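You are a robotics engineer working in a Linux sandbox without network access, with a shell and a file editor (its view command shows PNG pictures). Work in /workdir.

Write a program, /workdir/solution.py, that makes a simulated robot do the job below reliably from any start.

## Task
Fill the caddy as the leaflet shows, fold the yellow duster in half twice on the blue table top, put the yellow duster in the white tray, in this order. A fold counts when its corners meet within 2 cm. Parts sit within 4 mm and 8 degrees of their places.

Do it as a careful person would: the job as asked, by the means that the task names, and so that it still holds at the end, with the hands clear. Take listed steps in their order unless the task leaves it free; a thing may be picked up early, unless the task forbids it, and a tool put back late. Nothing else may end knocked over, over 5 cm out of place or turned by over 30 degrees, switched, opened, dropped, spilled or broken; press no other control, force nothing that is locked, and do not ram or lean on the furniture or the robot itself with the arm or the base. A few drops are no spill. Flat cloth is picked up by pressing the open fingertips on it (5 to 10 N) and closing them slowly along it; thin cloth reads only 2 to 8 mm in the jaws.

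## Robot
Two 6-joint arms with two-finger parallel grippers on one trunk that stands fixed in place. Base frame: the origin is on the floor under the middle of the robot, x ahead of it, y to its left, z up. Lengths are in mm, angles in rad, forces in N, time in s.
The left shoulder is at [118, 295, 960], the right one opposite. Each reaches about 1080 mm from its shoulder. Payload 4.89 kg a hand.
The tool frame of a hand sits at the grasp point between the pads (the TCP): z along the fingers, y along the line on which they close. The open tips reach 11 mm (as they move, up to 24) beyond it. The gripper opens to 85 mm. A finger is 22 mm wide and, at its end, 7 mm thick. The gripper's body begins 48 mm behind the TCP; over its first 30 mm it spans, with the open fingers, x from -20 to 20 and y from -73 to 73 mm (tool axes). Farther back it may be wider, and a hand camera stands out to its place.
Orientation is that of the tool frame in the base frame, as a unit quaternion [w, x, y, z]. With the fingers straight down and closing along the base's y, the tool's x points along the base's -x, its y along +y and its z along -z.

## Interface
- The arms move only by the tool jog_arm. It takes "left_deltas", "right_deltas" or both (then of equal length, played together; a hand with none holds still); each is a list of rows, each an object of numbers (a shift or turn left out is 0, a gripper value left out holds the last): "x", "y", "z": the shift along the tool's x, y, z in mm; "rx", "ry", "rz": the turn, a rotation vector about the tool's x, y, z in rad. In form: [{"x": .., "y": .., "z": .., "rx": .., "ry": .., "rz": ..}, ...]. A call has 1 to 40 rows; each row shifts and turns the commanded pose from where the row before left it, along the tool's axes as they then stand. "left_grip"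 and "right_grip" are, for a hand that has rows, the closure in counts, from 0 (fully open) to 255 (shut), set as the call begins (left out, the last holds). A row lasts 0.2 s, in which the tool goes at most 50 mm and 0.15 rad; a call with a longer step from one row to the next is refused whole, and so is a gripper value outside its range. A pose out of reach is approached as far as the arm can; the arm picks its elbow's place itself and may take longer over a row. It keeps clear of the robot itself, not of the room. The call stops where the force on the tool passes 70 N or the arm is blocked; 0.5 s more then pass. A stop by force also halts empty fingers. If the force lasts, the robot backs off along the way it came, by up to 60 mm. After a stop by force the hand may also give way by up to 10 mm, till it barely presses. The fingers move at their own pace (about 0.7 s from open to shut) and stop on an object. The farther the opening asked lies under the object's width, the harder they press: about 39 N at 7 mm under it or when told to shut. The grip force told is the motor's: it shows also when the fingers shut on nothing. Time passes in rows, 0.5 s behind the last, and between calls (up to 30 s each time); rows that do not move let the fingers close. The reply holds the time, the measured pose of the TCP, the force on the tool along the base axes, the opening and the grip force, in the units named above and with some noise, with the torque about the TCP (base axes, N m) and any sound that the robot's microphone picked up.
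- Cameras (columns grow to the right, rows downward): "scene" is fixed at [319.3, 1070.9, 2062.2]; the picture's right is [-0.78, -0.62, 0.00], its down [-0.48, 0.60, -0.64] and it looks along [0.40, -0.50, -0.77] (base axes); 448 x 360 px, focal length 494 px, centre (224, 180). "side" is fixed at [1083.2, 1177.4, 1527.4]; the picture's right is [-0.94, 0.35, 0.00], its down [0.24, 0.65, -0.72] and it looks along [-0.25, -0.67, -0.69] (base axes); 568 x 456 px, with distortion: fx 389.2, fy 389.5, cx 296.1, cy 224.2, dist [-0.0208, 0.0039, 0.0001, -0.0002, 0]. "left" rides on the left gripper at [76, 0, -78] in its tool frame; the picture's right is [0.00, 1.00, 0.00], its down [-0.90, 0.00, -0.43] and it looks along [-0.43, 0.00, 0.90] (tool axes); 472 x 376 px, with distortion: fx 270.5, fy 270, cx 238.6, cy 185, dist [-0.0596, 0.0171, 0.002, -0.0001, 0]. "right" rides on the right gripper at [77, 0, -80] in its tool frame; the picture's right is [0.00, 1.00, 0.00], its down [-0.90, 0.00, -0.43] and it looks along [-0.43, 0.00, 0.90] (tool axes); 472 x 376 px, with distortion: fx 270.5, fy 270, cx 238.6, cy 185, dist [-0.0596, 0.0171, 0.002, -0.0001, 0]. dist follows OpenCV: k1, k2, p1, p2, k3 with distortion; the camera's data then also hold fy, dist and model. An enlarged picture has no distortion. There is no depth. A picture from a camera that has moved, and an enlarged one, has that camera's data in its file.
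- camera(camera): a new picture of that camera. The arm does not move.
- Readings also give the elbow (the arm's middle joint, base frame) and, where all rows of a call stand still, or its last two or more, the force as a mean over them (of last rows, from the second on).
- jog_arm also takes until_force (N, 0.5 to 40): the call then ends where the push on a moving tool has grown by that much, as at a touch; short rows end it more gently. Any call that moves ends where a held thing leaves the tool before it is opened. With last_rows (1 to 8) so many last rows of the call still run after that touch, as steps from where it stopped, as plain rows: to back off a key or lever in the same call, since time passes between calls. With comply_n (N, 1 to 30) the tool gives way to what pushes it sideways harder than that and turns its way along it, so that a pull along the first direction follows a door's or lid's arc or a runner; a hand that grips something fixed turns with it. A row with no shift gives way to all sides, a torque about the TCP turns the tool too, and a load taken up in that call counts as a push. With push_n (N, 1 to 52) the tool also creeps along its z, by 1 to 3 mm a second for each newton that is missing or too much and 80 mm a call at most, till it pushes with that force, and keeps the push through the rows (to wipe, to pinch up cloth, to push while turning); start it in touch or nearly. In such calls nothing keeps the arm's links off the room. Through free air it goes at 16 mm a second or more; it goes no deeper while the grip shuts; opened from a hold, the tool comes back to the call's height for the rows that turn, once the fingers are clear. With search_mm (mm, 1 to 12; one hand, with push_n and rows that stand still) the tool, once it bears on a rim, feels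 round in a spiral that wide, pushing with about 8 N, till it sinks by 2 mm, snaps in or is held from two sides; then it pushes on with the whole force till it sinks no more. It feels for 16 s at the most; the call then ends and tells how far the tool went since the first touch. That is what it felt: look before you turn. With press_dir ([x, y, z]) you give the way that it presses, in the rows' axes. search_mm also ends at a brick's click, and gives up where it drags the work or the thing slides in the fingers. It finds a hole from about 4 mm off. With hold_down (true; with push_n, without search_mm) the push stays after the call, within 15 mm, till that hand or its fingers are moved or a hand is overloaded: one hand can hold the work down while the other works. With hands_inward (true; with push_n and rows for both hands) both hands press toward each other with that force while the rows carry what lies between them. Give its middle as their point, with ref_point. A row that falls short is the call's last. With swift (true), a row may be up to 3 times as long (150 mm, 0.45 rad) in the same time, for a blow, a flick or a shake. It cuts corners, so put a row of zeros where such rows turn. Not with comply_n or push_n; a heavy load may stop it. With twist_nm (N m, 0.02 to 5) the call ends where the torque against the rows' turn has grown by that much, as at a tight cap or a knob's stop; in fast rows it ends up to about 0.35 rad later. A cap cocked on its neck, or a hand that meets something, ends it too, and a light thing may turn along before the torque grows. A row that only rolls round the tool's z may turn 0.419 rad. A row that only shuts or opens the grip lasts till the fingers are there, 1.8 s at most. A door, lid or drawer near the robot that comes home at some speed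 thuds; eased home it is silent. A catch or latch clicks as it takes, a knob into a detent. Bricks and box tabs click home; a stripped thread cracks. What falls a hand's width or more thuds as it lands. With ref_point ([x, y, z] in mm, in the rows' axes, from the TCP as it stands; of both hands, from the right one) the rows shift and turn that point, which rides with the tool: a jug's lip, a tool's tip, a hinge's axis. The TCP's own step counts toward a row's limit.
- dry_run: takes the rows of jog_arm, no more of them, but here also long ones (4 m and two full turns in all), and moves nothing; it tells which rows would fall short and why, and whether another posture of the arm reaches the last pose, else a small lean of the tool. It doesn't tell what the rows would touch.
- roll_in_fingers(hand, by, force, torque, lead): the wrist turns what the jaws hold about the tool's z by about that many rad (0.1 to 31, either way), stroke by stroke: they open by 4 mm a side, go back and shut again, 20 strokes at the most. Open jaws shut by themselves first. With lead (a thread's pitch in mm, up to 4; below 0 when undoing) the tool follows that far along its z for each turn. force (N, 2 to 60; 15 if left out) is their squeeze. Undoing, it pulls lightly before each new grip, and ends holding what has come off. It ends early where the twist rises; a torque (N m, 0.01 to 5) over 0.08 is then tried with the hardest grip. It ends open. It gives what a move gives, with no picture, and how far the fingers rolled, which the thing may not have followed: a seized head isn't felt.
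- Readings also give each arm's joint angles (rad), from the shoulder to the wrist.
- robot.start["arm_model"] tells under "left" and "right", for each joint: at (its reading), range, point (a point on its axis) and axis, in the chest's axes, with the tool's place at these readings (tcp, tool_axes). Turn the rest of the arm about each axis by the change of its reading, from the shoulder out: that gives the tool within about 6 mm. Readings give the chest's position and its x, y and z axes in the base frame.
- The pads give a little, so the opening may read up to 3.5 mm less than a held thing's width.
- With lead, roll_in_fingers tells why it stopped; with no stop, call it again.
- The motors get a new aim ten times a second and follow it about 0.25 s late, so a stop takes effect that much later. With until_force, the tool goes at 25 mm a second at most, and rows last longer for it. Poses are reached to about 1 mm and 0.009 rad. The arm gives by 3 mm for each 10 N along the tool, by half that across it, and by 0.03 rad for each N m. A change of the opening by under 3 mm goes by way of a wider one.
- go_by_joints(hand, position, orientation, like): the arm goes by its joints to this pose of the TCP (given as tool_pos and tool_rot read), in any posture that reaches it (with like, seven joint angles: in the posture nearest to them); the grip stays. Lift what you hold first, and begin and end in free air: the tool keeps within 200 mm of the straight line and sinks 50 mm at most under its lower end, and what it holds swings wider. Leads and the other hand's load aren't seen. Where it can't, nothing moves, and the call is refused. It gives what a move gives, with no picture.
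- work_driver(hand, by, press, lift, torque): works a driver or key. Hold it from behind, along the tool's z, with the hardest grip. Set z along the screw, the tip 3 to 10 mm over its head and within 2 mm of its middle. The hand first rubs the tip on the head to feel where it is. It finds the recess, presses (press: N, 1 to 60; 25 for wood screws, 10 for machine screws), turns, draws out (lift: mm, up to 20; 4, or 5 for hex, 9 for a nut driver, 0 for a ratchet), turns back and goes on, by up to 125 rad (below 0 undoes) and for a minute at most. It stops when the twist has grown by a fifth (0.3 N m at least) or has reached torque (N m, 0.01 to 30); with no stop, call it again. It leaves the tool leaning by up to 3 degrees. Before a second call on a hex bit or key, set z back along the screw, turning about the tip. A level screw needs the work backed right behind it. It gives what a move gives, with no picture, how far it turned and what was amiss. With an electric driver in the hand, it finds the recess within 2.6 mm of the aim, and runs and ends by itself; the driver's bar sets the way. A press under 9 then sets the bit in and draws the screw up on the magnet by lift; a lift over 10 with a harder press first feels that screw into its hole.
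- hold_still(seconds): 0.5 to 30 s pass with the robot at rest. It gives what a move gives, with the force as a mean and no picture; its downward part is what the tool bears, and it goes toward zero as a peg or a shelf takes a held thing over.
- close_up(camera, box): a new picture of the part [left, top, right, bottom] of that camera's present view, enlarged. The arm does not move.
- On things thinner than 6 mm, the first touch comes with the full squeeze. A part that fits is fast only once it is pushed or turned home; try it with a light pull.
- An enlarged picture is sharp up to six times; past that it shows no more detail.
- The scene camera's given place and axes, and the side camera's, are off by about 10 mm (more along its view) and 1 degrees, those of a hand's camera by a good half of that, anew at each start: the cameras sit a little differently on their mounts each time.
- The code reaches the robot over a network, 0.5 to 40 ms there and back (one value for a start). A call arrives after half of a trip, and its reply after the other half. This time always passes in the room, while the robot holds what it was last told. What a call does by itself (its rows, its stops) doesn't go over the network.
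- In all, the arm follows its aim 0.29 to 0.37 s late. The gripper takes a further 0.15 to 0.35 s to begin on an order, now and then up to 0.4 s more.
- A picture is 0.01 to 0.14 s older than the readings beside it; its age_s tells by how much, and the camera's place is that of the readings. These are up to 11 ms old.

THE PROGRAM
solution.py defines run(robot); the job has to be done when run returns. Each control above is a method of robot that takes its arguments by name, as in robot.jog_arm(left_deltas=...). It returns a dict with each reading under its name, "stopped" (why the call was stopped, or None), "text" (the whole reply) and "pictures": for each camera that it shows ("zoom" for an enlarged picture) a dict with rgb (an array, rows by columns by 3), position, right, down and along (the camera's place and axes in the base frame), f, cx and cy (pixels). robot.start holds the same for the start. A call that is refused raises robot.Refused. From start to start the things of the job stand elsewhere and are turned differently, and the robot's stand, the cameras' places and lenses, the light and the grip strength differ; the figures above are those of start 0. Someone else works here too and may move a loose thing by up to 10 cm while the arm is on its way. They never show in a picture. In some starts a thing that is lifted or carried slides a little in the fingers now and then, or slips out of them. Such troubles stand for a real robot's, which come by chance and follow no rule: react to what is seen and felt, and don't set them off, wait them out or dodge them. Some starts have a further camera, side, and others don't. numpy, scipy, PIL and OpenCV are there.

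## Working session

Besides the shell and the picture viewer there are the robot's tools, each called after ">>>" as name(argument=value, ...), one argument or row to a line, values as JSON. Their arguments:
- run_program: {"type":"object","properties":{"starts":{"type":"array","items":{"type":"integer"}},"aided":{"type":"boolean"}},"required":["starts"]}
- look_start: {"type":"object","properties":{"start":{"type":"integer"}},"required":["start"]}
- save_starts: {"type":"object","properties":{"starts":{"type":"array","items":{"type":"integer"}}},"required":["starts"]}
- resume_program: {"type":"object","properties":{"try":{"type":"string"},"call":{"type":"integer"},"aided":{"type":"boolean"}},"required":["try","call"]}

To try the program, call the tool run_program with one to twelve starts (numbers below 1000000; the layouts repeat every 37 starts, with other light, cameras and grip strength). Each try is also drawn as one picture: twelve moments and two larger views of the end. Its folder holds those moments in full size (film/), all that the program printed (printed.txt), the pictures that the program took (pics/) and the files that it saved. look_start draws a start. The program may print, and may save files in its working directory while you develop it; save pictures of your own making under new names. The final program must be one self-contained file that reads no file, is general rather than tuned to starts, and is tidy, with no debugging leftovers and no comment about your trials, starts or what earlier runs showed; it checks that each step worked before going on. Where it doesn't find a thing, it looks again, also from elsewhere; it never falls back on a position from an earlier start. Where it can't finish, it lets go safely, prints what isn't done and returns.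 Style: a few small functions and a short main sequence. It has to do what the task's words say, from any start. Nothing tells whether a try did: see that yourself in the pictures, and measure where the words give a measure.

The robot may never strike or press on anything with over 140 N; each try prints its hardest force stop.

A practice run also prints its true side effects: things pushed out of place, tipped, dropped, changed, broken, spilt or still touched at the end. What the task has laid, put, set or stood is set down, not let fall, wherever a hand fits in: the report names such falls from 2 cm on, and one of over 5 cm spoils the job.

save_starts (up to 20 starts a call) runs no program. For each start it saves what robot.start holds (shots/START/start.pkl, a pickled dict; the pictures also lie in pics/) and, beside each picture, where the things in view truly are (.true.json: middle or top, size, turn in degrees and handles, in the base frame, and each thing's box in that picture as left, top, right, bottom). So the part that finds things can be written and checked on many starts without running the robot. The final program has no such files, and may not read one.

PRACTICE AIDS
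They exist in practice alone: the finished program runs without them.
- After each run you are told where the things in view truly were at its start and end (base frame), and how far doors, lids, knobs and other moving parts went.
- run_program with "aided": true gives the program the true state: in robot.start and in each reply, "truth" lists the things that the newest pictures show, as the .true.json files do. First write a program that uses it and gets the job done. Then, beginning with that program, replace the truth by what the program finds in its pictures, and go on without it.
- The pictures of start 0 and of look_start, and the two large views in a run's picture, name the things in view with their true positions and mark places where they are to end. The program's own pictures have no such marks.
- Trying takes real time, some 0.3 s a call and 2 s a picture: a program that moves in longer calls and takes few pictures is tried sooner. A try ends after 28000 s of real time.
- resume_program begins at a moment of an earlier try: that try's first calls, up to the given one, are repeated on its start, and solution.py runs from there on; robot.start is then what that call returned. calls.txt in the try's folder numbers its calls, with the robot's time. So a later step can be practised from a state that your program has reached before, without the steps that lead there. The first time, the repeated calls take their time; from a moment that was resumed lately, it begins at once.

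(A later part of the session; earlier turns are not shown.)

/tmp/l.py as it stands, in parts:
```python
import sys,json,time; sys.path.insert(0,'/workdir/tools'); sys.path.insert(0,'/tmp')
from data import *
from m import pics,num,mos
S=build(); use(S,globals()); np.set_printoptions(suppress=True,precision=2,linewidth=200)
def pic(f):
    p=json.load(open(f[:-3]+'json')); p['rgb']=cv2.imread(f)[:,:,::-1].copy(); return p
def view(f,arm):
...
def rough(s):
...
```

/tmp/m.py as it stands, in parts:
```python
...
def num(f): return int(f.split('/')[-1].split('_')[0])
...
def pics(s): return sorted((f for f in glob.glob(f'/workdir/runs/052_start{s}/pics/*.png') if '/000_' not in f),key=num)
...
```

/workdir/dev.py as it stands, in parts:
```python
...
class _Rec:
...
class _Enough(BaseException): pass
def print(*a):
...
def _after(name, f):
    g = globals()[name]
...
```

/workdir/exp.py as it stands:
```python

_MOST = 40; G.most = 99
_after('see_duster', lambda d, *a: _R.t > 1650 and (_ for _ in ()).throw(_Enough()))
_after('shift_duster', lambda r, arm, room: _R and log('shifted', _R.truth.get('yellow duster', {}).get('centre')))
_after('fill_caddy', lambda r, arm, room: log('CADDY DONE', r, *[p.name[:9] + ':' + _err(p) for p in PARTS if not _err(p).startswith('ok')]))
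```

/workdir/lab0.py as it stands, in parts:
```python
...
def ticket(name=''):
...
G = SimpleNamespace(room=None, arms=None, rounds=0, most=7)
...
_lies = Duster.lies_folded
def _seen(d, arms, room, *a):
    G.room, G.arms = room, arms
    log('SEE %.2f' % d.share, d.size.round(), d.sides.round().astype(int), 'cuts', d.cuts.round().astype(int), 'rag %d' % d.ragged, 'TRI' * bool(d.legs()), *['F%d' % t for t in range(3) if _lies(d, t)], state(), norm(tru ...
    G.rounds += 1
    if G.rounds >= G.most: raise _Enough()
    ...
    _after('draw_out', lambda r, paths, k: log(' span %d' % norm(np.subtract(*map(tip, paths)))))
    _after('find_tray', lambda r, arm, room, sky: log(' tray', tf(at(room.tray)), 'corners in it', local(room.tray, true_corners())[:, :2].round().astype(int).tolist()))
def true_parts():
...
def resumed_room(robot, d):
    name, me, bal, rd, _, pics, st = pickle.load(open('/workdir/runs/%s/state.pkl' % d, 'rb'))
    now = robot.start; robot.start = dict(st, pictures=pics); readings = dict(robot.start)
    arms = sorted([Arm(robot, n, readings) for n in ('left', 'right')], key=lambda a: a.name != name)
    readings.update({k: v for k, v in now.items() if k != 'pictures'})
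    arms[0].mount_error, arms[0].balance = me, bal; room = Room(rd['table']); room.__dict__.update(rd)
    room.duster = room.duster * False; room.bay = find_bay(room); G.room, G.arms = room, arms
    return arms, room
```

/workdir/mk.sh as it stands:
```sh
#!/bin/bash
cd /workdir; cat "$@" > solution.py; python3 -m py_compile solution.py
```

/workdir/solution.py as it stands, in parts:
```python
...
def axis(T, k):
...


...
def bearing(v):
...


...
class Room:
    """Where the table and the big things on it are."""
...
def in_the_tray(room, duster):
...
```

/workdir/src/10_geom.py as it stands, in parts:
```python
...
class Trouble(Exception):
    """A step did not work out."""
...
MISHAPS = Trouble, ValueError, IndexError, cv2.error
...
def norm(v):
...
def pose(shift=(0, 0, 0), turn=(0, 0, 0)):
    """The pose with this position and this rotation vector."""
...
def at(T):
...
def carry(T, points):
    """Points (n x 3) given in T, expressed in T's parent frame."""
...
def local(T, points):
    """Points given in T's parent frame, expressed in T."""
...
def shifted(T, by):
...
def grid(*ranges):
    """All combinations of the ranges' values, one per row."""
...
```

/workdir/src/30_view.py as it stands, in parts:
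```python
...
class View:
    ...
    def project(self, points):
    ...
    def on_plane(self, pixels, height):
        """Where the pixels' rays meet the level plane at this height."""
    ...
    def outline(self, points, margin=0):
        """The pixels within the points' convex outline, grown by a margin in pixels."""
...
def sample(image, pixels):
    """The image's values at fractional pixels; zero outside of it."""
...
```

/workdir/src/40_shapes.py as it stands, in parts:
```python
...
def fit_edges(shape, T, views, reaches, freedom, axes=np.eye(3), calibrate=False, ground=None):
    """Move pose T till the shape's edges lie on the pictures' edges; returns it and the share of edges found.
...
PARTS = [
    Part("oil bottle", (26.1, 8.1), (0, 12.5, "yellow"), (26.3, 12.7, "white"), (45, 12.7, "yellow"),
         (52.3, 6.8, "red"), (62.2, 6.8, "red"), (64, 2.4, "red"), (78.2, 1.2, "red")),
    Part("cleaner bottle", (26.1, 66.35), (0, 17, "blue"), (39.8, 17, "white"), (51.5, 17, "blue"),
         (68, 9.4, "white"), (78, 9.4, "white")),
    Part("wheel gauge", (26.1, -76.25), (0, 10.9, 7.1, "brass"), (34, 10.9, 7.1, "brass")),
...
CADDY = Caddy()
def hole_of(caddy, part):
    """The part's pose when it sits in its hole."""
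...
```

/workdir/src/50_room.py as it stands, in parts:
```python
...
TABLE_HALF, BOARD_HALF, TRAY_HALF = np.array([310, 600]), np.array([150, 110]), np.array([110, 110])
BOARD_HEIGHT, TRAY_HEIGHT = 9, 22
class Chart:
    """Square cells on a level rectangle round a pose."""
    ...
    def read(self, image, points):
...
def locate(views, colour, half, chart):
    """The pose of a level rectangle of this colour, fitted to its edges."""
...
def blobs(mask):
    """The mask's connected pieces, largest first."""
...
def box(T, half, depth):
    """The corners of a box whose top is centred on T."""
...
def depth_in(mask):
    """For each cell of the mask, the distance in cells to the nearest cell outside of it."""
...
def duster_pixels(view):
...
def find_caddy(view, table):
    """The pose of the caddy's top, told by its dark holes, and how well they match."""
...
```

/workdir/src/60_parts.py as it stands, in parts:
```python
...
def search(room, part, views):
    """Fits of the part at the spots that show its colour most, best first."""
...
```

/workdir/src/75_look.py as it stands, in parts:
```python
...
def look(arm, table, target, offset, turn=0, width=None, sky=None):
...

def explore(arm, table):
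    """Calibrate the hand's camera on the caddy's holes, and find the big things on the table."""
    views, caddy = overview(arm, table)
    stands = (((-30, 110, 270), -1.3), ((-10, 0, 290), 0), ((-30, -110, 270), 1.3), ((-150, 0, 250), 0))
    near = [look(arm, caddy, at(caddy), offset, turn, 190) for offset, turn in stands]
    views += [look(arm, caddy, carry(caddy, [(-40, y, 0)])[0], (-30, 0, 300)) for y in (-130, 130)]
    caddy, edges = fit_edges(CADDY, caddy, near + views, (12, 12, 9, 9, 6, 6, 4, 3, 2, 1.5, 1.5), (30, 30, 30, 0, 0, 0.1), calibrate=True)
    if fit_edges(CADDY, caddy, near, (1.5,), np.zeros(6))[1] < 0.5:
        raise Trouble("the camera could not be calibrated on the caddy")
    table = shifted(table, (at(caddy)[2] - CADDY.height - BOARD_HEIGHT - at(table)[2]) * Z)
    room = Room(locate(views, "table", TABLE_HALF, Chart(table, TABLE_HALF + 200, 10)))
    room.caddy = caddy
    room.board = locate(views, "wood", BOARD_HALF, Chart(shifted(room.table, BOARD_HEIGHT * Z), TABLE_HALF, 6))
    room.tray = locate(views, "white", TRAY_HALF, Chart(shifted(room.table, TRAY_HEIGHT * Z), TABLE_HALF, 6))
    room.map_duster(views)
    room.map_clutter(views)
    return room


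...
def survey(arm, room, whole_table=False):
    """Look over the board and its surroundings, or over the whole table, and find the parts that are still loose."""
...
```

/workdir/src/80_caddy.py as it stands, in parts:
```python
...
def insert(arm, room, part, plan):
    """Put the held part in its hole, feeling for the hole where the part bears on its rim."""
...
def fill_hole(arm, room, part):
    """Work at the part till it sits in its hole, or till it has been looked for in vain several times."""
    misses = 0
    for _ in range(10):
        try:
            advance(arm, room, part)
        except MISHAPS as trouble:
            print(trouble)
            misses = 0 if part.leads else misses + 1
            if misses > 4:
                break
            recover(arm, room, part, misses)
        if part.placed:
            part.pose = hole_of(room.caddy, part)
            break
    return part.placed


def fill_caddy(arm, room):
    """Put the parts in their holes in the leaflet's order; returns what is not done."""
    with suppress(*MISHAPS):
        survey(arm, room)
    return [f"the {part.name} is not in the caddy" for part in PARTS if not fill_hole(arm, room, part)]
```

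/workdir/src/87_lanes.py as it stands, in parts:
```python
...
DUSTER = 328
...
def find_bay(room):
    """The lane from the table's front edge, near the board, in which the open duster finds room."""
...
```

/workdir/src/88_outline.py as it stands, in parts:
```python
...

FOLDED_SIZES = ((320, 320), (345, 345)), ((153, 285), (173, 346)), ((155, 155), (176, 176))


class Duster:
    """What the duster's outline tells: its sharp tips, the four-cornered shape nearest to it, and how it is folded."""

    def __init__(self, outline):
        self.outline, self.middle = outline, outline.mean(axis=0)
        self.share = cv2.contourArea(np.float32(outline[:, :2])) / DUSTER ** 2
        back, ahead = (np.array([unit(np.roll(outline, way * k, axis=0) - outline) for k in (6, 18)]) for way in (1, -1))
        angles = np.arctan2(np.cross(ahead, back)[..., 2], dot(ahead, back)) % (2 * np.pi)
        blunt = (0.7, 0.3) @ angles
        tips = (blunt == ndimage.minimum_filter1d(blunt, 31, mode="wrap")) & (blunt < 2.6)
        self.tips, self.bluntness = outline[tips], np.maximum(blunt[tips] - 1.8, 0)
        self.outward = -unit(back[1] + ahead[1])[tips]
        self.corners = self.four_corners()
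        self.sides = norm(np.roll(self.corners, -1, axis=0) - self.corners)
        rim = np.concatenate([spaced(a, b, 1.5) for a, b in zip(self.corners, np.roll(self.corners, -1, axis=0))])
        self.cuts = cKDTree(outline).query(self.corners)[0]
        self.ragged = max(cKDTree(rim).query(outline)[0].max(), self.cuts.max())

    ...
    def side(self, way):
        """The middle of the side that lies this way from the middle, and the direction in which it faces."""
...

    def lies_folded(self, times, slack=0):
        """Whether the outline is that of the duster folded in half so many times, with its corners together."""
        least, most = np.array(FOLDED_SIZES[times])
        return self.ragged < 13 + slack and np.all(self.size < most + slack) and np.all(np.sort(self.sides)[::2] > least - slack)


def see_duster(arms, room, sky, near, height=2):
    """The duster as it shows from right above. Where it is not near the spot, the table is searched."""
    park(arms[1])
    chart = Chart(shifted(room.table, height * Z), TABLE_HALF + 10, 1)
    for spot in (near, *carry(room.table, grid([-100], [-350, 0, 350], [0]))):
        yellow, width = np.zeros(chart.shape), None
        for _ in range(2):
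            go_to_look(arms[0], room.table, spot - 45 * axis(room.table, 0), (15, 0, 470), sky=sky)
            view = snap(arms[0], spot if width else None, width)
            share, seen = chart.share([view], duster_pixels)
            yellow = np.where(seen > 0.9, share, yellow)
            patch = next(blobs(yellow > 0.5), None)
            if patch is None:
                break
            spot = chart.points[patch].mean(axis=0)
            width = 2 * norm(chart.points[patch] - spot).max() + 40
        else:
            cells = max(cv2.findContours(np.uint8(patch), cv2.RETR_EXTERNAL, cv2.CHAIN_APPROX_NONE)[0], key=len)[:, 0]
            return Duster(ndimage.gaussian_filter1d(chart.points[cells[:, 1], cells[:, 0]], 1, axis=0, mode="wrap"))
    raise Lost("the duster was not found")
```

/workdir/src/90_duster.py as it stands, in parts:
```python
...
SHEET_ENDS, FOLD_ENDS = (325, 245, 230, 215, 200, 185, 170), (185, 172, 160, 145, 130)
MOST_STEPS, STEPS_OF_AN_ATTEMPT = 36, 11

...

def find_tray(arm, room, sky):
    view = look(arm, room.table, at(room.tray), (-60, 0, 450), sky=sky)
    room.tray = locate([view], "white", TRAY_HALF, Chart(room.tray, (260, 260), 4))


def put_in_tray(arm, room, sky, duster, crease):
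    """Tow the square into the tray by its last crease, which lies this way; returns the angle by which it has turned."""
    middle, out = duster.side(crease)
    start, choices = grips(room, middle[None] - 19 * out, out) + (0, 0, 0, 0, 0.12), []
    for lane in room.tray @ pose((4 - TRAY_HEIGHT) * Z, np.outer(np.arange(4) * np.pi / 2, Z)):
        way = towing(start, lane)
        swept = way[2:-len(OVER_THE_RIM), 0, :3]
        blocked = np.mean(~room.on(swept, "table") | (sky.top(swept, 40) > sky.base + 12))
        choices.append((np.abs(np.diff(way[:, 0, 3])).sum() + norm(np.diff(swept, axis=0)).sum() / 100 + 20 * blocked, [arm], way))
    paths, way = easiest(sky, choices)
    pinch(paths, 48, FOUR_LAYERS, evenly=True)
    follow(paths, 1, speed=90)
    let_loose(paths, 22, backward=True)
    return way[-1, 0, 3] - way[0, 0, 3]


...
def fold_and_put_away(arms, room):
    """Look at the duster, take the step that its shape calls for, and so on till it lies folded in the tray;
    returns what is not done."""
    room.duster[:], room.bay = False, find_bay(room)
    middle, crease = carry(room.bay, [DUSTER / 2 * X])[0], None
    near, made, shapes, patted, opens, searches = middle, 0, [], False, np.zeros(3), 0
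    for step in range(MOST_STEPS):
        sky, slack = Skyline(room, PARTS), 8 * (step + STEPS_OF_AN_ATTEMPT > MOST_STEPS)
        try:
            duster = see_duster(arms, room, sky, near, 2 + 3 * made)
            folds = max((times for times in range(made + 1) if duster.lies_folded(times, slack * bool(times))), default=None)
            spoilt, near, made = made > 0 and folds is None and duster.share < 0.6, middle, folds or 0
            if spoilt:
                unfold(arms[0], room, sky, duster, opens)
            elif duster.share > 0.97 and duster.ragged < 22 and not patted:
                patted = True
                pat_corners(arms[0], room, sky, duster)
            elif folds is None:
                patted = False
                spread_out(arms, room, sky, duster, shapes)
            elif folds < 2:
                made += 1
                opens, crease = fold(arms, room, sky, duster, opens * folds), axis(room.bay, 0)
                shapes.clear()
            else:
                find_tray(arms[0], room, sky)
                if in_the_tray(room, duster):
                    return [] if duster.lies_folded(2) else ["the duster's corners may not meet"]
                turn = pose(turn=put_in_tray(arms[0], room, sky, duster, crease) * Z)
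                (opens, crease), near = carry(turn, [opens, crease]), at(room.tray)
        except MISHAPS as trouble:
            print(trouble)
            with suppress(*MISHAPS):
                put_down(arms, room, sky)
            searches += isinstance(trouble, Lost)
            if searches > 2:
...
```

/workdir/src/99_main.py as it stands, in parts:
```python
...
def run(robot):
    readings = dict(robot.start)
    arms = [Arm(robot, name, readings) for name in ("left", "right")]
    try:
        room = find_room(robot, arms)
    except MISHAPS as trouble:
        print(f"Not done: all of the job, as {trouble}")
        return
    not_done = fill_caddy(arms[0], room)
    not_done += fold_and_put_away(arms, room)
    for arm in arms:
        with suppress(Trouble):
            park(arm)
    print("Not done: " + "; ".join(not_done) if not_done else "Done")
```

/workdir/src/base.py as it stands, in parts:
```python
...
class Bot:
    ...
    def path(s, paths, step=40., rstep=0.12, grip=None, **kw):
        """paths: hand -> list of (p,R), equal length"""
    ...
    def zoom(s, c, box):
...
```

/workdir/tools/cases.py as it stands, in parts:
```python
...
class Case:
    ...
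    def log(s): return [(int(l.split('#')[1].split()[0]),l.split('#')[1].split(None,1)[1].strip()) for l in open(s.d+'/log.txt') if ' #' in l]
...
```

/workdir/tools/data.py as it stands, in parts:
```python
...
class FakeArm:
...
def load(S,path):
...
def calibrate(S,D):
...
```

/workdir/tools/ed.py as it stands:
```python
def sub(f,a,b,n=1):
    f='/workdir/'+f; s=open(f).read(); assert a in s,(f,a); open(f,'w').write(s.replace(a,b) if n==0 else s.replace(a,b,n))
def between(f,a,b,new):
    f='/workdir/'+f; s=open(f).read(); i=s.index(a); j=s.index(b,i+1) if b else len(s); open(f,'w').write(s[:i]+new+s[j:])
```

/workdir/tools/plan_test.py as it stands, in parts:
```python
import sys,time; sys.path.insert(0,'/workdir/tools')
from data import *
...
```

```bash
cd /workdir; python3 - <<'E'
import sys; sys.path.insert(0,'/workdir/tools')
from ed import *
sub('src/75_look.py','''def explore(arm, table):
''','''def calibrate(arm, table, near, views):
    """Fit the camera's mount and the caddy to the pictures, from one guess of the mount after another; returns the caddy."""
    fits = []
    for by in sorted(grid(range(-12, 13, 6), range(-12, 13, 6), [0]), key=norm):
        arm.mount_error = pose(by)
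        caddy, _ = fit_edges(CADDY, find_caddy(near[1], table)[0], near + views, (12, 12, 9, 9, 6, 6, 4, 3, 2, 1.5, 1.5),
                             (30, 30, 30, 0, 0, 0.1), calibrate=True)
        fits.append((fit_edges(CADDY, caddy, near, (1.5,), np.zeros(6))[1], caddy, arm.mount_error))
        if fits[-1][0] > 0.62:
            break
    edges, caddy, arm.mount_error = max(fits, key=lambda fit: fit[0])
    if edges < 0.5:
        raise Trouble("the camera could not be calibrated on the caddy")
    return caddy


def explore(arm, table):
''')
between('src/75_look.py','    caddy, edges = fit_edges(CADDY, caddy, near + views','    table = shifted(table, (at(caddy)','    caddy = calibrate(arm, table, near, views)\n')

sub('src/88_outline.py','''    def __init__(self, outline):
        self.outline, self.middle = outline, outline.mean(axis=0)
''','''    def __init__(self, outline, view):
        self.outline, self.middle, self.view = outline, outline.mean(axis=0), view
''')
between('src/88_outline.py','    def lies_folded(','def see_duster','''    def set_back(self, crease):
        """How far inside of the outline the edges of upper layers show as fine lines, away from the crease that lies this way."""
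        chart = Chart(pose(self.middle), (130, 130), 0.7)
        shade = np.log(sample(self.view.rgb[..., :2].sum(axis=-1), self.view.project(chart.points)) + 20)
        cells = np.int32(local(chart.pose, self.outline)[:, 1::-1] / chart.cell + chart.count)
        depth = chart.cell * depth_in(cv2.fillPoly(np.zeros(chart.shape, np.uint8), [cells], 1))
        lines = np.max([np.abs(cv2.filter2D(shade, -1, line_filter(angle))) for angle in np.arange(12) * np.pi / 12], axis=0)
        lines = (lines > 5 * np.median(lines[depth > 30])) & (depth > 3.5) & (chart.own @ crease < 30)
        labels, _ = ndimage.label(lines, np.ones((3, 3)))
        return depth[lines & (np.bincount(labels.ravel())[labels] > 25) & (depth < 45)].max(initial=0)

    def lies_folded(self, times, crease, slack=0):
        """Whether this is the duster folded in half so many times, with its corners together."""
        least, most = np.array(FOLDED_SIZES[times])
        shaped = np.all(self.size < most + slack) and np.all(np.sort(self.sides)[::2] > least - slack)
        return shaped and self.ragged < MOST_RAGGED[times] + slack and (times < 2 or self.set_back(crease) < MOST_SET_BACK + 2 * slack)


''')
sub('src/88_outline.py','''((155, 155), (176, 176))

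''','''((155, 155), (176, 176))
MOST_RAGGED, MOST_SET_BACK = (13, 13, 10), 19


def line_filter(angle):
    """A kernel that responds to a thin line at this angle."""
    across, along, _ = local(pose(turn=angle * Z), Chart(np.eye(4), (12, 12), 1).own).T / np.reshape((1.2, 5, 1), (3, 1, 1))
    bell = np.exp(-(across ** 2 + along ** 2) / 2)
    kernel = bell * (across ** 2 - np.average(across ** 2, weights=bell))
    return kernel / np.abs(kernel).sum()

''')
sub('src/88_outline.py','axis=0, mode="wrap"))\n    raise','axis=0, mode="wrap"), view)\n    raise')

between('src/90_duster.py','def find_tray(','def put_in_tray','''def find_tray(arm, room, sky, duster):
    """Find the tray anew; a duster that lies in it counts as a part of it."""
    view = look(arm, room.table, at(room.tray), (-60, 0, 450), sky=sky)
    view.shows["white"] &= view.outline(box(shifted(room.table, TRAY_HEIGHT * Z), TABLE_HALF + 10, TRAY_HEIGHT))
    if norm(duster.middle - at(room.tray)) < 90:
        view.shows["white"] |= duster_pixels(view)
    room.tray = locate([view], "white", TRAY_HALF, Chart(room.tray, (260, 260), 4))


''')
E
cat /tmp/g.py; cat /tmp/f.py | head -40; sed -n 80,125p src/40_shapes.py
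for d in runs/04[5-9]_* runs/05*; do echo $d $(stat -c %Y $d/pics/000_scene.png 2>/dev/null) $(stat -c %Y $d/calls.txt) $(tail -1 $d/calls.txt | cut -c1-30); done | awk '{print $1,$3-$2,$4,$5,$6,$7}' | tail -60
```

```text
from l import *
import pickle
from cases import Case
def outline_of(v,h):
    mid=v.on_plane(v.size/2,740+h); chart=Chart(pose(mid),(260,260),1)
    share,seen=chart.share([v],duster_pixels); patch=next(blobs(share>.5))
    cells=max(cv2.findContours(np.uint8(patch),cv2.RETR_EXTERNAL,cv2.CHAIN_APPROX_NONE)[0],key=len)[:,0]
    return ndimage.gaussian_filter1d(chart.points[cells[:,1],cells[:,0]],1,axis=0,mode='wrap')
out=[]
def add(name,sp,f,arm):
    v=view(f,arm); out.append((name,sp,f,arm.mount_error,arm.balance,outline_of(v,8)))
def zooms(d): 
    F=sorted((f for f in glob.glob(d+'/pics/*zoom.png')),key=num); return [f for f in F if json.load(open(f[:-3]+'json'))['position'][2]>1120]
if sys.argv[1]=='a':
  for s,sp in((304,16),(307,16),(311,16),(313,23),(314,26),(310,28),(306,37),(308,0)):
    arm=FakeArm(); arm.mount_error,arm.balance=pickle.load(open(f'/tmp/me{s}.pkl','rb')); G=zooms(f'/workdir/runs/052_start{s}')
    for f in ([g for g in G if num(g) in(663,860)] if s==308 else [g for g in G if num(g)==805] if s==306 else G[-1:]): add(s,sp,f,arm)
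  arm=FakeArm(); arm.mount_error,arm.balance=pickle.load(open(f'/tmp/me306.pkl','rb'))
  T=pose((829,-156,762),np.radians(7)*Z)
  for f in [f for f in pics(306) if 782<num(f)<809 and 'left' in f]:
    v=view(f,arm); v.shows['white']|=duster_pixels(v); a=find_rectangle([v],'white',TRAY_HALF,Chart(T,(260,260),4)); b=a[0]; print(num(f),at(a[0]),a[1],at(b),np.degrees(bearing(axis(b,0))))
  f=[f for f in pics(306) if num(f)>805][0]; v=view(f,arm); cv2.imwrite('/workdir/view/b.png',np.hstack([bgr(v),classes(v)]))
else:
  for b,s,sp in((51,272,13),(51,259,14),(51,292,18),(51,275,18),(51,285,17),(51,262,12),(51,291,23)):
    d=f'/workdir/runs/0{b}_start{s}'; F=sorted((f for f in glob.glob(d+'/pics/*.png') if '/000_' not in f),key=num)
    arm=FakeArm(); view(F[0],arm); add(s,sp,zooms(d)[-1],arm)
pickle.dump(out,open(f'/tmp/fin{sys.argv[1]}.pkl','wb'))
from l import *
import pickle
F=[];L=[]
def duster_of(f,arm,h):
    v=view(f,arm); mid=v.on_plane(v.size/2,740+h); chart=Chart(pose(mid),(260,260),1)
    share,seen=chart.share([v],duster_pixels); patch=next(blobs(share>.5))
    cells=max(cv2.findContours(np.uint8(patch),cv2.RETR_EXTERNAL,cv2.CHAIN_APPROX_NONE)[0],key=len)[:,0]
    return Duster(ndimage.gaussian_filter1d(chart.points[cells[:,1],cells[:,0]],1,axis=0,mode='wrap'))
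for s,sp in((304,16),(307,16),(311,16),(313,23),(314,26),(310,28)):
    arm=FakeArm(); arm.mount_error,arm.balance=pickle.load(open(f'/tmp/me{s}.pkl','rb'))
    G=[f for i,f in enumerate(pics(s)) if i>12 and 'zoom' in f and json.load(open(f[:-3]+'json'))['position'][2]>1120]
    for f,h in zip(G[-3:],(5,8,8)):
        d=duster_of(f,arm,h); print(s,sp,num(f),d.size.round(),d.sides.round(),d.cuts.round(),round(d.ragged),'%.3f'%d.share)
    F+=G[-2:]; L+=[f'{s} F2',f'{s} {sp}']
mos(F,4,440,'/workdir/view/a.png',L)
    freedom scales the shifts and turns along the axes that T may take. With calibrate, the camera's mount is
    fitted too. Edges under the ground, a function of points, do not count.
    """
    scale = np.r_[freedom, calibrate * np.array([8, 8, 8, 0.02, 0.02, 0.02])]
    for reach in reaches:
        rows = []
        for view in views:
            C = view.camera
            points, tangents = shape.edges(local(T, at(C)))
            points = carry(T, points)
            across, gaps, strength, seen = edge_gaps(view, points, tangents @ T[:3, :3].T, reach)
            if ground:
                seen &= points[:, 2] > ground(points) - 2
            rows.append(np.c_[across @ axes, np.cross(points - at(T), across) @ axes, -across @ C[:3, :3],
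                              np.cross(across, points - at(C)) @ C[:3, :3], gaps, strength][seen])
        rows = np.concatenate(rows)
        slopes, gaps, strength, step = rows[:, :12] * scale, rows[:, 12], rows[:, 13], np.zeros(12)
        for softness in (0.5, 0.35, 0.25, 0.25):
            weights = strength / (1 + ((gaps - slopes @ step) / (softness * reach)) ** 2) ** 2
            step = np.linalg.solve((slopes.T * weights) @ slopes + np.eye(12), slopes.T @ (weights * gaps))
        found = strength * np.exp(-0.5 * ((gaps - slopes @ step) / max(0.5, 0.6 * views[0].pixel_size(at(T)))) ** 2)
        step *= scale
        T = pose(at(T) + axes @ step[:3], axes @ step[3:6]) @ shifted(T, -at(T))
        if calibrate:
            views[0].arm.mount_error = views[0].arm.mount_error @ pose(step[6:9], step[9:])
    return T, edge_share(rows[:, :3], found)


class Caddy:
    """The rims of the caddy's holes, about the middle of its top; x points from its front to its back."""

    half, height, depth = np.array([56, 98]), 22, 14

    def __init__(self):
        points, outward = [], []
        for part in PARTS:
            half = part.shape.half + PLAY
            if part.shape.round:
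                normals = heading(np.arange(32) * np.pi / 16)
                rim = normals * half[0]
            else:
                normals = np.repeat([X, Y, -X, -Y], 8, axis=0)
                rim = (normals + np.tile(np.linspace(-0.8, 0.8, 8), 4)[:, None] * np.cross(Z, normals)) * np.r_[half, 0]
            points.append(rim + np.r_[part.hole, 0])
            outward.append(normals)
        self.points, self.outward = np.concatenate(points), np.concatenate(outward)
runs/045_start7 267 515.7 s camera 
runs/046_start7 273 528.3 s camera 
runs/047_start7 275 526.6 s camera 
runs/048_start7 267 519.8 s camera 
runs/049_start10 0 304 609.9 s close_up
runs/049_start12 0 343 677.0 s close_up
runs/049_start15 0 317 630.6 s close_up
runs/049_start17 0 177 339.5 s close_up
runs/049_start18 0 320 648.5 s close_up
runs/049_start20 0 51 95.9 s jog_arm
runs/049_start22 0 310 573.5 s close_up
runs/049_start28 0 375 780.1 s close_up
runs/049_start34 0 255 496.6 s close_up
runs/049_start4 0 347 704.0 s close_up
runs/049_start6 0 250 482.4 s close_up
runs/049_start7 0 322 649.5 s close_up
runs/050_start10 0 272 548.2 s close_up
runs/050_start12 0 264 528.3 s close_up
runs/050_start15 0 289 556.9 s close_up
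runs/050_start17 0 138 241.3 s camera
runs/050_start18 0 276 562.3 s close_up
runs/050_start20 0 307 594.2 s camera
runs/050_start22 0 296 555.0 s close_up
runs/050_start28 0 268 534.8 s close_up
runs/050_start34 0 292 568.9 s close_up
runs/050_start4 0 284 565.4 s camera
runs/050_start6 0 300 572.3 s camera
runs/050_start7 0 267 526.6 s close_up
runs/051_start259 0 651 1116.4 s jog_arm
runs/051_start262 0 542 933.8 s jog_arm
runs/051_start265 0 929 1397.4 s jog_arm
runs/051_start267 0 986 1675.2 s close_up
runs/051_start270 0 1006 1745.4 s close_up
runs/051_start272 0 600 979.6 s jog_arm
runs/051_start275 0 590 1004.2 s jog_arm
runs/051_start278 0 1013 1655.1 s close_up
runs/051_start285 0 829 1477.8 s jog_arm
runs/051_start288 0 898 1706.6 s close_up
runs/051_start291 0 706 1145.5 s jog_arm
runs/051_start292 0 605 1083.8 s jog_arm
runs/052_start303 0 1104 2070.6 s jog_arm
runs/052_start304 0 713 1232.3 s jog_arm
runs/052_start305 0 1228 2263.2 s jog_arm
runs/052_start306 0 925 1644.0 s jog_arm
runs/052_start307 0 692 1227.3 s jog_arm
runs/052_start308 0 1173 2267.6 s jog_arm
runs/052_start309 0 61 89.1 s camera
runs/052_start310 0 963 1772.1 s jog_arm
runs/052_start311 0 806 1461.3 s jog_arm
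runs/052_start312 0 61 82.3 s camera
runs/052_start313 0 1110 1981.3 s jog_arm
runs/052_start314 0 555 937.6 s jog_arm
```

```bash
cd /workdir; python3 - <<'E'
import sys; sys.path.insert(0,'/workdir/tools')
from ed import *
sub('src/88_outline.py','''    def set_back(self, crease):''','''    def covers(self, points):
        return any(cv2.pointPolygonTest(np.float32(self.outline[:, :2]), point, False) > 0 for point in points[:, :2].tolist())

    def set_back(self, crease):''')
between('src/80_caddy.py','def fill_caddy(',None,'''def fill_caddy(arm, room):
    """Put the parts in their holes in the leaflet's order; those that should be in already are looked at anew."""
    with suppress(*MISHAPS):
        survey(arm, room)
    for part in PARTS:
        if part.placed:
            part.placed, part.leads = False, [part.pose]
        fill_hole(arm, room, part)
    room.duster[:] = False
''')
sub('src/80_caddy.py','''            part.pose = hole_of(room.caddy, part)
            break
    return part.placed
''','''            part.pose = hole_of(room.caddy, part)
            break
''')
sub('src/90_duster.py','MOST_STEPS, STEPS_OF_AN_ATTEMPT = 36, 11','MOST_STEPS, STEPS_OF_AN_ATTEMPT = 90, 11')
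sub('src/90_duster.py','''    room.duster[:], room.bay = False, find_bay(room)
    middle, crease = carry(room.bay, [DUSTER / 2 * X])[0], None
''','''    room.bay = find_bay(room)
    middle, crease, over_the_caddy = carry(room.bay, [DUSTER / 2 * X])[0], None, False
''')
sub('src/90_duster.py','''duster.lies_folded(times, slack * bool(times))), default=None)
''','''duster.lies_folded(times, crease, slack * bool(times))), default=None)
            over_the_caddy |= folds is None and duster.covers(carry(room.caddy, CADDY.points))
''')
sub('src/90_duster.py','''            elif folds < 2:
''','''            elif folds == 0 and over_the_caddy:
                over_the_caddy = False
                fill_caddy(arms[0], room)
            elif folds < 2:
''')
sub('src/90_duster.py','find_tray(arms[0], room, sky)','find_tray(arms[0], room, sky, duster)')
sub('src/90_duster.py','duster.lies_folded(2) else','duster.lies_folded(2, crease) else')
sub('src/99_main.py','''    not_done = fill_caddy(arms[0], room)
    not_done += fold_and_put_away(arms, room)
''','''    fill_caddy(arms[0], room)
    not_done = fold_and_put_away(arms, room)
    not_done += [f"the {part.name} is not in the caddy" for part in PARTS if not part.placed]
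''')
E
./mk.sh src/[0-9]*.py; grep -n "def build" -A14 tools/data.py; grep -h "SEE\|!!" runs/051_start272/log.txt | cut -c1-170
cat > /tmp/k.py <<'E'
from l import *
import pickle,re,os
def outline_of(v,h):
    mid=v.on_plane(v.size/2,740+h); chart=Chart(pose(mid),(260,260),1)
    share,seen=chart.share([v],duster_pixels); patch=next(blobs(share>.5))
    cells=max(cv2.findContours(np.uint8(patch),cv2.RETR_EXTERNAL,cv2.CHAIN_APPROX_NONE)[0],key=len)[:,0]
    return ndimage.gaussian_filter1d(chart.points[cells[:,1],cells[:,0]],1,axis=0,mode='wrap')
def zooms(d): 
    F=sorted((f for f in glob.glob(d+'/pics/*zoom.png')),key=num); return [f for f in F if json.load(open(f[:-3]+'json'))['position'][2]>1120]
for d in sorted(glob.glob(f'/workdir/runs/{sys.argv[1]}_start*')):
    s=int(d.split('start')[1]); arm=FakeArm()
    if os.path.exists(f'/tmp/me{s}.pkl'): arm.mount_error,arm.balance=pickle.load(open(f'/tmp/me{s}.pkl','rb'))
    else: view(sorted((f for f in glob.glob(d+'/pics/*.png') if '/000_' not in f),key=num)[0],arm)
    L={int(re.search(r'#(\d+)',l)[1]):l for l in open(d+'/log.txt') if ' SEE ' in l} if os.path.exists(d+'/log.txt') else {}
    for f in zooms(d):
        j=json.load(open(f[:-3]+'json'))
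        if j['f']<450: continue
        try: v=view(f,arm); D=Duster(outline_of(v,8),v)
        except Exception as e: continue
        if not(145<D.size.min() and D.size.max()<190 and D.ragged<20): continue
        l=[L[k] for k in L if abs(k-num(f))<=1]; sp=re.search(r'SPREAD (\d+)',l[0])[1] if l and 'SPREAD' in l[0] else '-'
        ways=[D.side(w)[1] for w in (X,Y,-X,-Y)]
        print(s,num(f),'sp',sp,D.size.round(),D.sides.min().round(),'rag %.0f'%D.ragged,[round(float(D.set_back(w))) for w in ways],D.middle[:2].round(),flush=True)
E
cd /tmp; (timeout 100 python3 k.py 051 > k1.txt 2>&1 & timeout 100 python3 k.py 052 > k2.txt 2>&1; wait); cat k1.txt k2.txt
```

```text
5:def build(extra=()):
6-    m=types.ModuleType('S')
7-    for f in sorted(glob.glob('/workdir/src/[0-9]*.py'))+list(extra):
8-        exec(compile(open(f).read(),f,'exec'),m.__dict__)
9-    return m
10-class FakeArm:
11-    def __init__(s): s.mount_error=np.eye(4); s.balance=None; s.pose=None; s.opening=None
12-def load(S,path):
13-    d=pickle.load(open(path,'rb')); arm=FakeArm(); views=[]
14-    for tag,p,tool,op in d['out']:
15-        p=dict(p); p['rgb']=cv2.imdecode(p['rgb'],1); arm.pose,arm.opening=tool,op
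16-        v=S.View(p,arm); v.tag=tag; views.append(v)
17-    T=d['truth']; t=T['blue table top']; a=np.radians(t['yaw']+90)
18-    return types.SimpleNamespace(views=views,arm=arm,truth=T,TF=S.pose(t['top'],a*S.Z),d=d,name=path.split('start')[1].split('/')[0])
19-def sets(): return sorted(glob.glob('/workdir/runs/*/data.pkl'))
  246 #164 !! a move stopped in row 9 (left hand): the held thing left the tool; the commanded pose is now the measured one
  304 #204 !! a move stopped in row 8 (left hand): the held thing left the tool; the commanded pose is now the measured one
  378 #256 !! the grease pot was not found
  419 #291 !! the grease pot was not found
  629 #432 SEE 0.22 [181. 200.] [221 122 159 211] cuts [83  8  9 13] rag 83  [-133,-39,1 -98,-157,21 -223,-166,1 -262,-62,1] 
  681 #454 SEE 0.56 [304. 336.] [336 304 336 304] cuts [203  11   7  12] rag 203 TRI [-257,79,1 -270,-188,1 -276,134,2 29,106,1] 
  733 #477 SEE 0.93 [332. 332.] [297 335 333 309] cuts [ 1 17  5 16] rag 16  [-270,142,1 -242,-183,9 28,-163,8 43,117,18] [314 326 271 281]
  784 #499 SEE 1.01 [335. 336.] [329 327 330 333] cuts [7 4 6 3] rag 7  F0 [36,-197,15 -279,-197,1 -292,133,1 42,123,2] [320 315 330 334]
  824 #526 SEE 1.01 [335. 337.] [330 327 331 333] cuts [3 2 3 3] rag 4  F0 [45,-198,13 -283,-202,1 -292,133,1 43,130,2] [328 328 335 335]
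  875 #550 SEE 0.51 [165. 337.] [164 334 162 334] cuts [2 1 1 2] rag 2  F1 [-275,-203,1 -274,-195,3 -277,136,2 -277,132,1] GAPS 4 8 
  928 #572 SEE 0.26 [169. 169.] [168 165 165 169] cuts [3 2 2 3] rag 2  F2 [-279,-114,5 -270,-112,3 -278,-118,8 -278,-116,7] SPREAD 11 
  972 #595 SEE 0.26 [169. 175.] [163 168 169 173] cuts [8 1 3 3] rag 7  F2 [-167,-334,14 -163,-341,9 -164,-346,13 -163,-333,14] SPREAD 13 
  980 #600 !! Done
259 650 sp - [166. 169.] 163.0 rag 3 [0, 0, 0, 0] [732. 162.]
259 677 sp - [167. 172.] 159.0 rag 6 [6, 0, 0, 6] [739. 161.]
259 701 sp - [170. 171.] 157.0 rag 6 [11, 0, 0, 11] [ 828. -195.]
262 562 sp - [168. 168.] 158.0 rag 6 [0, 0, 0, 0] [680. 127.]
262 587 sp - [171. 173.] 161.0 rag 8 [10, 7, 8, 10] [ 821. -196.]
267 1048 sp - [170. 171.] 165.0 rag 5 [0, 0, 0, 0] [ 614. -370.]
272 623 sp - [165. 165.] 160.0 rag 3 [0, 0, 0, 0] [682. 116.]
272 647 sp - [166. 172.] 159.0 rag 7 [16, 25, 25, 16] [ 817. -235.]
275 586 sp 18 [169. 170.] 164.0 rag 4 [0, 0, 0, 0] [ 568. -404.]
275 613 sp - [168. 176.] 164.0 rag 5 [7, 6, 0, 7] [ 574. -406.]
275 638 sp - [170. 175.] 166.0 rag 5 [15, 0, 15, 15] [ 334. -732.]
285 859 sp - [172. 176.] 165.0 rag 5 [8, 8, 7, 6] [732. 170.]
285 883 sp - [172. 177.] 167.0 rag 9 [17, 6, 12, 17] [ 801. -149.]
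291 733 sp - [167. 170.] 162.0 rag 3 [5, 0, 0, 5] [682. 126.]
291 758 sp - [172. 174.] 163.0 rag 7 [11, 0, 15, 15] [ 765. -217.]
292 629 sp - [165. 165.] 161.0 rag 3 [0, 0, 0, 0] [697. 126.]
292 653 sp - [168. 171.] 163.0 rag 5 [15, 9, 14, 15] [ 814. -266.]
304 563 sp - [175. 176.] 160.0 rag 13 [6, 5, 8, 8] [ 619. -372.]
304 742 sp - [167. 169.] 163.0 rag 6 [6, 0, 11, 11] [ 614. -366.]
304 767 sp - [168. 172.] 162.0 rag 6 [5, 16, 16, 5] [ 431. -730.]
306 782 sp - [166. 170.] 161.0 rag 3 [12, 12, 0, 6] [689. 223.]
306 805 sp - [169. 170.] 160.0 rag 5 [31, 6, 23, 31] [ 828. -151.]
306 818 sp - [170. 170.] 160.0 rag 5 [31, 6, 22, 31] [ 828. -151.]
306 832 sp - [169. 170.] 160.0 rag 5 [31, 6, 23, 31] [ 828. -151.]
306 845 sp - [170. 170.] 161.0 rag 5 [30, 6, 22, 30] [ 828. -151.]
306 858 sp - [169. 170.] 160.0 rag 5 [30, 6, 23, 30] [ 828. -150.]
306 869 sp - [170. 170.] 160.0 rag 5 [31, 6, 23, 31] [ 828. -151.]
306 881 sp - [169. 170.] 160.0 rag 5 [31, 6, 22, 31] [ 828. -151.]
306 892 sp - [169. 170.] 160.0 rag 5 [30, 6, 22, 30] [ 827. -151.]
306 903 sp - [169. 170.] 160.0 rag 6 [34, 7, 23, 34] [ 828. -151.]
306 914 sp - [169. 170.] 160.0 rag 5 [30, 6, 23, 30] [ 828. -151.]
306 926 sp - [170. 170.] 160.0 rag 5 [30, 6, 23, 30] [ 828. -151.]
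306 937 sp - [170. 170.] 160.0 rag 5 [30, 6, 23, 30] [ 828. -151.]
306 948 sp - [169. 170.] 160.0 rag 5 [30, 6, 23, 30] [ 828. -151.]
306 959 sp - [169. 170.] 160.0 rag 5 [30, 6, 23, 30] [ 828. -151.]
306 970 sp - [169. 170.] 161.0 rag 5 [31, 7, 23, 31] [ 828. -151.]
306 982 sp - [169. 170.] 160.0 rag 5 [31, 6, 22, 31] [ 828. -151.]
307 721 sp - [168. 169.] 164.0 rag 7 [0, 0, 0, 0] [ 582. -408.]
307 746 sp - [172. 172.] 163.0 rag 7 [7, 14, 14, 11] [ 408. -697.]
308 640 sp - [167. 168.] 163.0 rag 3 [7, 6, 0, 7] [ 537. -437.]
308 663 sp - [170. 178.] 163.0 rag 8 [20, 0, 23, 23] [ 419. -741.]
308 837 sp - [168. 171.] 164.0 rag 12 [5, 5, 5, 5] [ 554. -441.]
308 860 sp - [172. 177.] 162.0 rag 11 [7, 6, 9, 9] [ 393. -749.]
310 998 sp - [176. 178.] 162.0 rag 15 [15, 15, 8, 12] [697. 114.]
310 1021 sp - [175. 179.] 158.0 rag 14 [18, 7, 10, 18] [ 742. -264.]
311 554 sp - [172. 174.] 159.0 rag 11 [9, 9, 7, 7] [682. 216.]
311 578 sp - [176. 176.] 159.0 rag 15 [16, 8, 12, 16] [813. -88.]
311 836 sp - [168. 169.] 165.0 rag 2 [5, 4, 0, 5] [685. 221.]
311 860 sp - [172. 173.] 160.0 rag 8 [12, 6, 12, 12] [824. -97.]
313 811 sp - [177. 178.] 166.0 rag 18 [5, 11, 12, 12] [ 584. -409.]
313 1147 sp - [172. 175.] 157.0 rag 11 [5, 6, 7, 7] [ 586. -413.]
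313 1171 sp - [170. 175.] 163.0 rag 11 [10, 7, 12, 12] [ 355. -678.]
314 552 sp - [166. 169.] 163.0 rag 4 [6, 0, 7, 7] [ 537. -436.]
314 579 sp - [166. 172.] 161.0 rag 5 [16, 16, 16, 13] [ 540. -437.]
314 604 sp - [168. 173.] 160.0 rag 7 [20, 7, 23, 23] [ 360. -814.]
```

```bash
cd /workdir; python3 - <<'E'
import glob,os,time,collections,re
B=collections.defaultdict(list)
for d in glob.glob('runs/*_start*'):
    B[d.split('/')[1][:3]].append(d)
prev=0
for b in sorted(B):
    ts=[];rs=[]
    for d in B[b]:
        f=d+'/calls.txt'
        if os.path.exists(f):
            ts.append(os.path.getmtime(f)); L=open(f).read().split('\n'); L=[l for l in L if l.strip()]
            m=re.search(r'([\d.]+) s',L[-1]) if L else None; rs.append((float(m[1]) if m else 0,len(L)))
    if ts:
        print(b,len(ts),'gap %.0f'%(max(ts)-prev),'robot max',max(rs),'sum %.0f'%sum(r[0] for r in rs),'ratio %.2f'%((max(ts)-prev)/max(max(rs)[0],1))); prev=max(ts)
E
ls tools; grep -n "class Replay" -A32 tools/*.py | head -60
```

```text
004 1 gap 0 robot max (3.4, 10) sum 3 ratio 0.00
005 1 gap 0 robot max (22.5, 18) sum 22 ratio 0.00
006 3 gap 0 robot max (28.0, 19) sum 76 ratio 0.00
007 5 gap 0 robot max (79.9, 38) sum 347 ratio 0.00
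008 1 gap 0 robot max (62.1, 29) sum 62 ratio 0.00
009 1 gap 0 robot max (110.5, 54) sum 110 ratio 0.00
010 1 gap 0 robot max (166.3, 85) sum 166 ratio 0.00
011 1 gap 0 robot max (55.1, 39) sum 55 ratio 0.00
012 1 gap 0 robot max (66.9, 49) sum 67 ratio 0.00
013 12 gap 0 robot max (84.6, 57) sum 985 ratio 0.00
014 6 gap 0 robot max (1995.4, 1150) sum 4903 ratio 0.00
015 4 gap 0 robot max (1031.7, 673) sum 2885 ratio 0.00
016 1 gap 0 robot max (2.5, 3) sum 2 ratio 0.00
017 8 gap 0 robot max (599.4, 395) sum 4231 ratio 0.00
018 8 gap 0 robot max (667.5, 410) sum 4187 ratio 0.00
019 10 gap 0 robot max (795.1, 417) sum 5426 ratio 0.00
020 2 gap 0 robot max (7.4, 262) sum 14 ratio 0.00
021 12 gap 0 robot max (312.4, 143) sum 1300 ratio 0.00
022 1 gap 0 robot max (132.5, 70) sum 132 ratio 0.00
023 1 gap 0 robot max (132.5, 70) sum 132 ratio 0.00
024 1 gap 0 robot max (167.2, 87) sum 167 ratio 0.00
025 1 gap 0 robot max (160.9, 85) sum 161 ratio 0.00
026 1 gap 0 robot max (212.7, 122) sum 213 ratio 0.00
027 1 gap 0 robot max (218.0, 119) sum 218 ratio 0.00
028 1 gap 0 robot max (237.7, 139) sum 238 ratio 0.00
029 1 gap 0 robot max (243.0, 139) sum 243 ratio 0.00
030 1 gap 0 robot max (86.9, 46) sum 87 ratio 0.00
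031 1 gap 0 robot max (253.8, 147) sum 254 ratio 0.00
032 8 gap 0 robot max (1103.9, 495) sum 5443 ratio 0.00
033 10 gap 0 robot max (336.6, 176) sum 2815 ratio 0.00
034 10 gap 0 robot max (434.5, 203) sum 2836 ratio 0.00
035 12 gap 0 robot max (430.0, 211) sum 4261 ratio 0.00
036 12 gap 0 robot max (650.3, 327) sum 6588 ratio 0.00
037 12 gap 0 robot max (528.1, 256) sum 5137 ratio 0.00
038 12 gap 0 robot max (834.1, 425) sum 6614 ratio 0.00
039 8 gap 0 robot max (23.7, 18) sum 160 ratio 0.00
040 6 gap 0 robot max (18.8, 233) sum 65 ratio 0.00
041 12 gap 0 robot max (793.9, 435) sum 6679 ratio 0.00
042 1 gap 0 robot max (465.9, 245) sum 466 ratio 0.00
043 1 gap 0 robot max (461.5, 237) sum 462 ratio 0.00
044 1 gap 0 robot max (453.1, 237) sum 453 ratio 0.00
045 1 gap 0 robot max (515.7, 267) sum 516 ratio 0.00
046 1 gap 0 robot max (528.3, 273) sum 528 ratio 0.00
047 1 gap 0 robot max (526.6, 275) sum 527 ratio 0.00
048 1 gap 0 robot max (519.8, 267) sum 520 ratio 0.00
049 12 gap 0 robot max (780.1, 375) sum 6688 ratio 0.00
050 12 gap 0 robot max (594.2, 307) sum 6354 ratio 0.00
051 12 gap 0 robot max (1745.4, 1006) sum 15921 ratio 0.00
052 12 gap 0 robot max (2267.6, 1173) sum 17029 ratio 0.00
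calls.py
cases.py
data.py
ed.py
folds.py
lg.sh
meas.py
mosaic.py
outl.py
pics.py
plan_test.py
rd.sh
replay.py
show.sh
stages.py
truth.py
tools/replay.py:17:class Replay:
tools/replay.py-18-    replay=True
tools/replay.py-19-    class Refused(Exception): pass
tools/replay.py-20-    def __init__(s,d,until=None): s.recs=records(d); s.start=decode(s.recs[0][2]); s.k=0; s.until=until
tools/replay.py-21-    def __getattr__(s,name):
tools/replay.py-22-        def call(**k):
tools/replay.py-23-            s.k+=1
tools/replay.py-24-            if s.k>=len(s.recs) or (s.until and s.k>s.until): raise Stop()
tools/replay.py-25-            n,_,r=s.recs[s.k]
tools/replay.py-26-            if n!=name: print('diverged at',s.k,n,name); raise Stop()
tools/replay.py-27-            if 'refused' in r: raise s.Refused(r['refused'])
tools/replay.py-28-            return decode(r)
tools/replay.py-29-        return call
tools/replay.py-30-def trydir(n):
tools/replay.py-31-    return sorted(glob.glob(f'/workdir/runs/*_start{n}'))[-1] if isinstance(n,int) else n
tools/replay.py-32-def replay(n,until=None,S=None):
tools/replay.py-33-    """returns the module and the locals of each frame at the stop"""
tools/replay.py-34-    d=trydir(n); S=S or build(['/workdir/dev.py']); fr={}
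tools/replay.py-35-    try: S.run(Replay(d,until))
tools/replay.py-36-    except BaseException as e:
tools/replay.py-37-        if not isinstance(e,Stop): import traceback; traceback.print_exc()
tools/replay.py-38-        tb=e.__traceback__
tools/replay.py-39-        while tb: fr[tb.tb_frame.f_code.co_name]=types.SimpleNamespace(**tb.tb_frame.f_locals); tb=tb.tb_next
tools/replay.py-40-    return S,fr
```

```bash
cd /workdir; cp solution.py old/v053.py 2>/dev/null; python3 - <<'E'
import sys; sys.path.insert(0,'/workdir/tools')
from ed import *
sub('lab0.py',"for t in range(3) if _lies(d, t)]","for t in range(2) if _lies(d, t, None)]")
sub('lab0.py',"lambda r, arm, room, sky: log(' tray'","lambda r, arm, room, sky, *a: log(' tray'")
open('exp.py','w').write('''
_MOST = 999; G.most = 999
_keep = _Rec.keep
def _capped(s, name, k, r):
    _keep(s, name, k, r)
    if s.t > 1380 or time.time() > %d:
        log('CUT SHORT by the time cap', time.strftime('%%H:%%M:%%S')); raise _Enough()
_Rec.keep = _capped
_sb, _cov, _forced = Duster.set_back, Duster.covers, [ticket('r53_') < 2]
def _sb2(d, crease):
    r = _sb(d, crease); log(' set back %%.0f' %% r, crease); return r
def _cov2(d, p):
    r = _cov(d, p) or _forced[0]
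    if r: log(' covers the caddy', 'forced' * _forced[0])
    _forced[0] = False
    return r
Duster.set_back, Duster.covers = _sb2, _cov2
_after('fill_caddy', lambda r, arm, room: log('CADDY DONE', [p.placed for p in PARTS], time.strftime('%%H:%%M:%%S')))
''' % (__import__('calendar').timegm(__import__('time').gmtime()[:3]+(16,37,0))))
E
mkdir -p /tmp/queue; cat > /tmp/u.py <<'E'
from l import *
import pickle
s=309; arm=FakeArm(); V=[view(f,arm) for f in pics(s)[:10]]; table=rough(s); t=time.time()
c=calibrate(arm,table,V[4:8],V[:4]+V[8:]); print(at(c),at(arm.mount_error),time.time()-t)
E
cat > /tmp/v.py <<'E'
from l import *
import pickle,types
arm=FakeArm(); arm.mount_error,arm.balance=pickle.load(open(f'/tmp/me306.pkl','rb'))
name,sp,f,me,bal,outline=[d for d in pickle.load(open('/tmp/fina.pkl','rb')) if d[0]==306][0]
d=Duster(outline,view(f,arm)); print(d.covers(np.array([d.middle,d.middle+300])),d.covers(np.array([d.middle+300])),[d.lies_folded(t,X) for t in range(3)],d.lies_folded(2,X,8))
for f in [f for f in pics(306) if 782<num(f)<809 and 'left' in f]:
  for dd in (d,):
    room=Room(shifted(rough(306),(740-at(rough(306))[2])*Z)); room.tray=pose((839,-146,762),np.radians(7)*Z)
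    S.look=lambda *a,**k: view(f,arm)
    try: S.find_tray(arm,room,None,dd); print(num(f),at(room.tray),np.degrees(bearing(axis(room.tray,0))),in_the_tray(room,d))
    except Exception as e: print(num(f),repr(e))
E
cd /tmp; (python3 u.py & python3 v.py; wait); cd /workdir; ./mk.sh src/[0-9]*.py dev.py lab0.py exp.py; OFFLINE=1 python3 -c "
import re
s=open('solution.py').read().replace(\"ticket('r53_')\",\"ticket('x')\"); exec(s); print=__builtins__.print; print('loads')"; grep -n "1380" solution.py
```

```text
True False [np.False_, np.False_, np.False_] True
785 [ 826.07 -155.49  762.  ] 7.4047247733699715 True
802 [ 825.73 -154.79  762.  ] 7.245012137972724 True
808 [ 825.45 -155.51  762.  ] 7.276780308445669 True
[848.9  419.52 770.64] [10.35  0.33 -9.66] 11.887340784072876
loads
2130:    if s.t > 1380 or time.time() > 1798043820:
```

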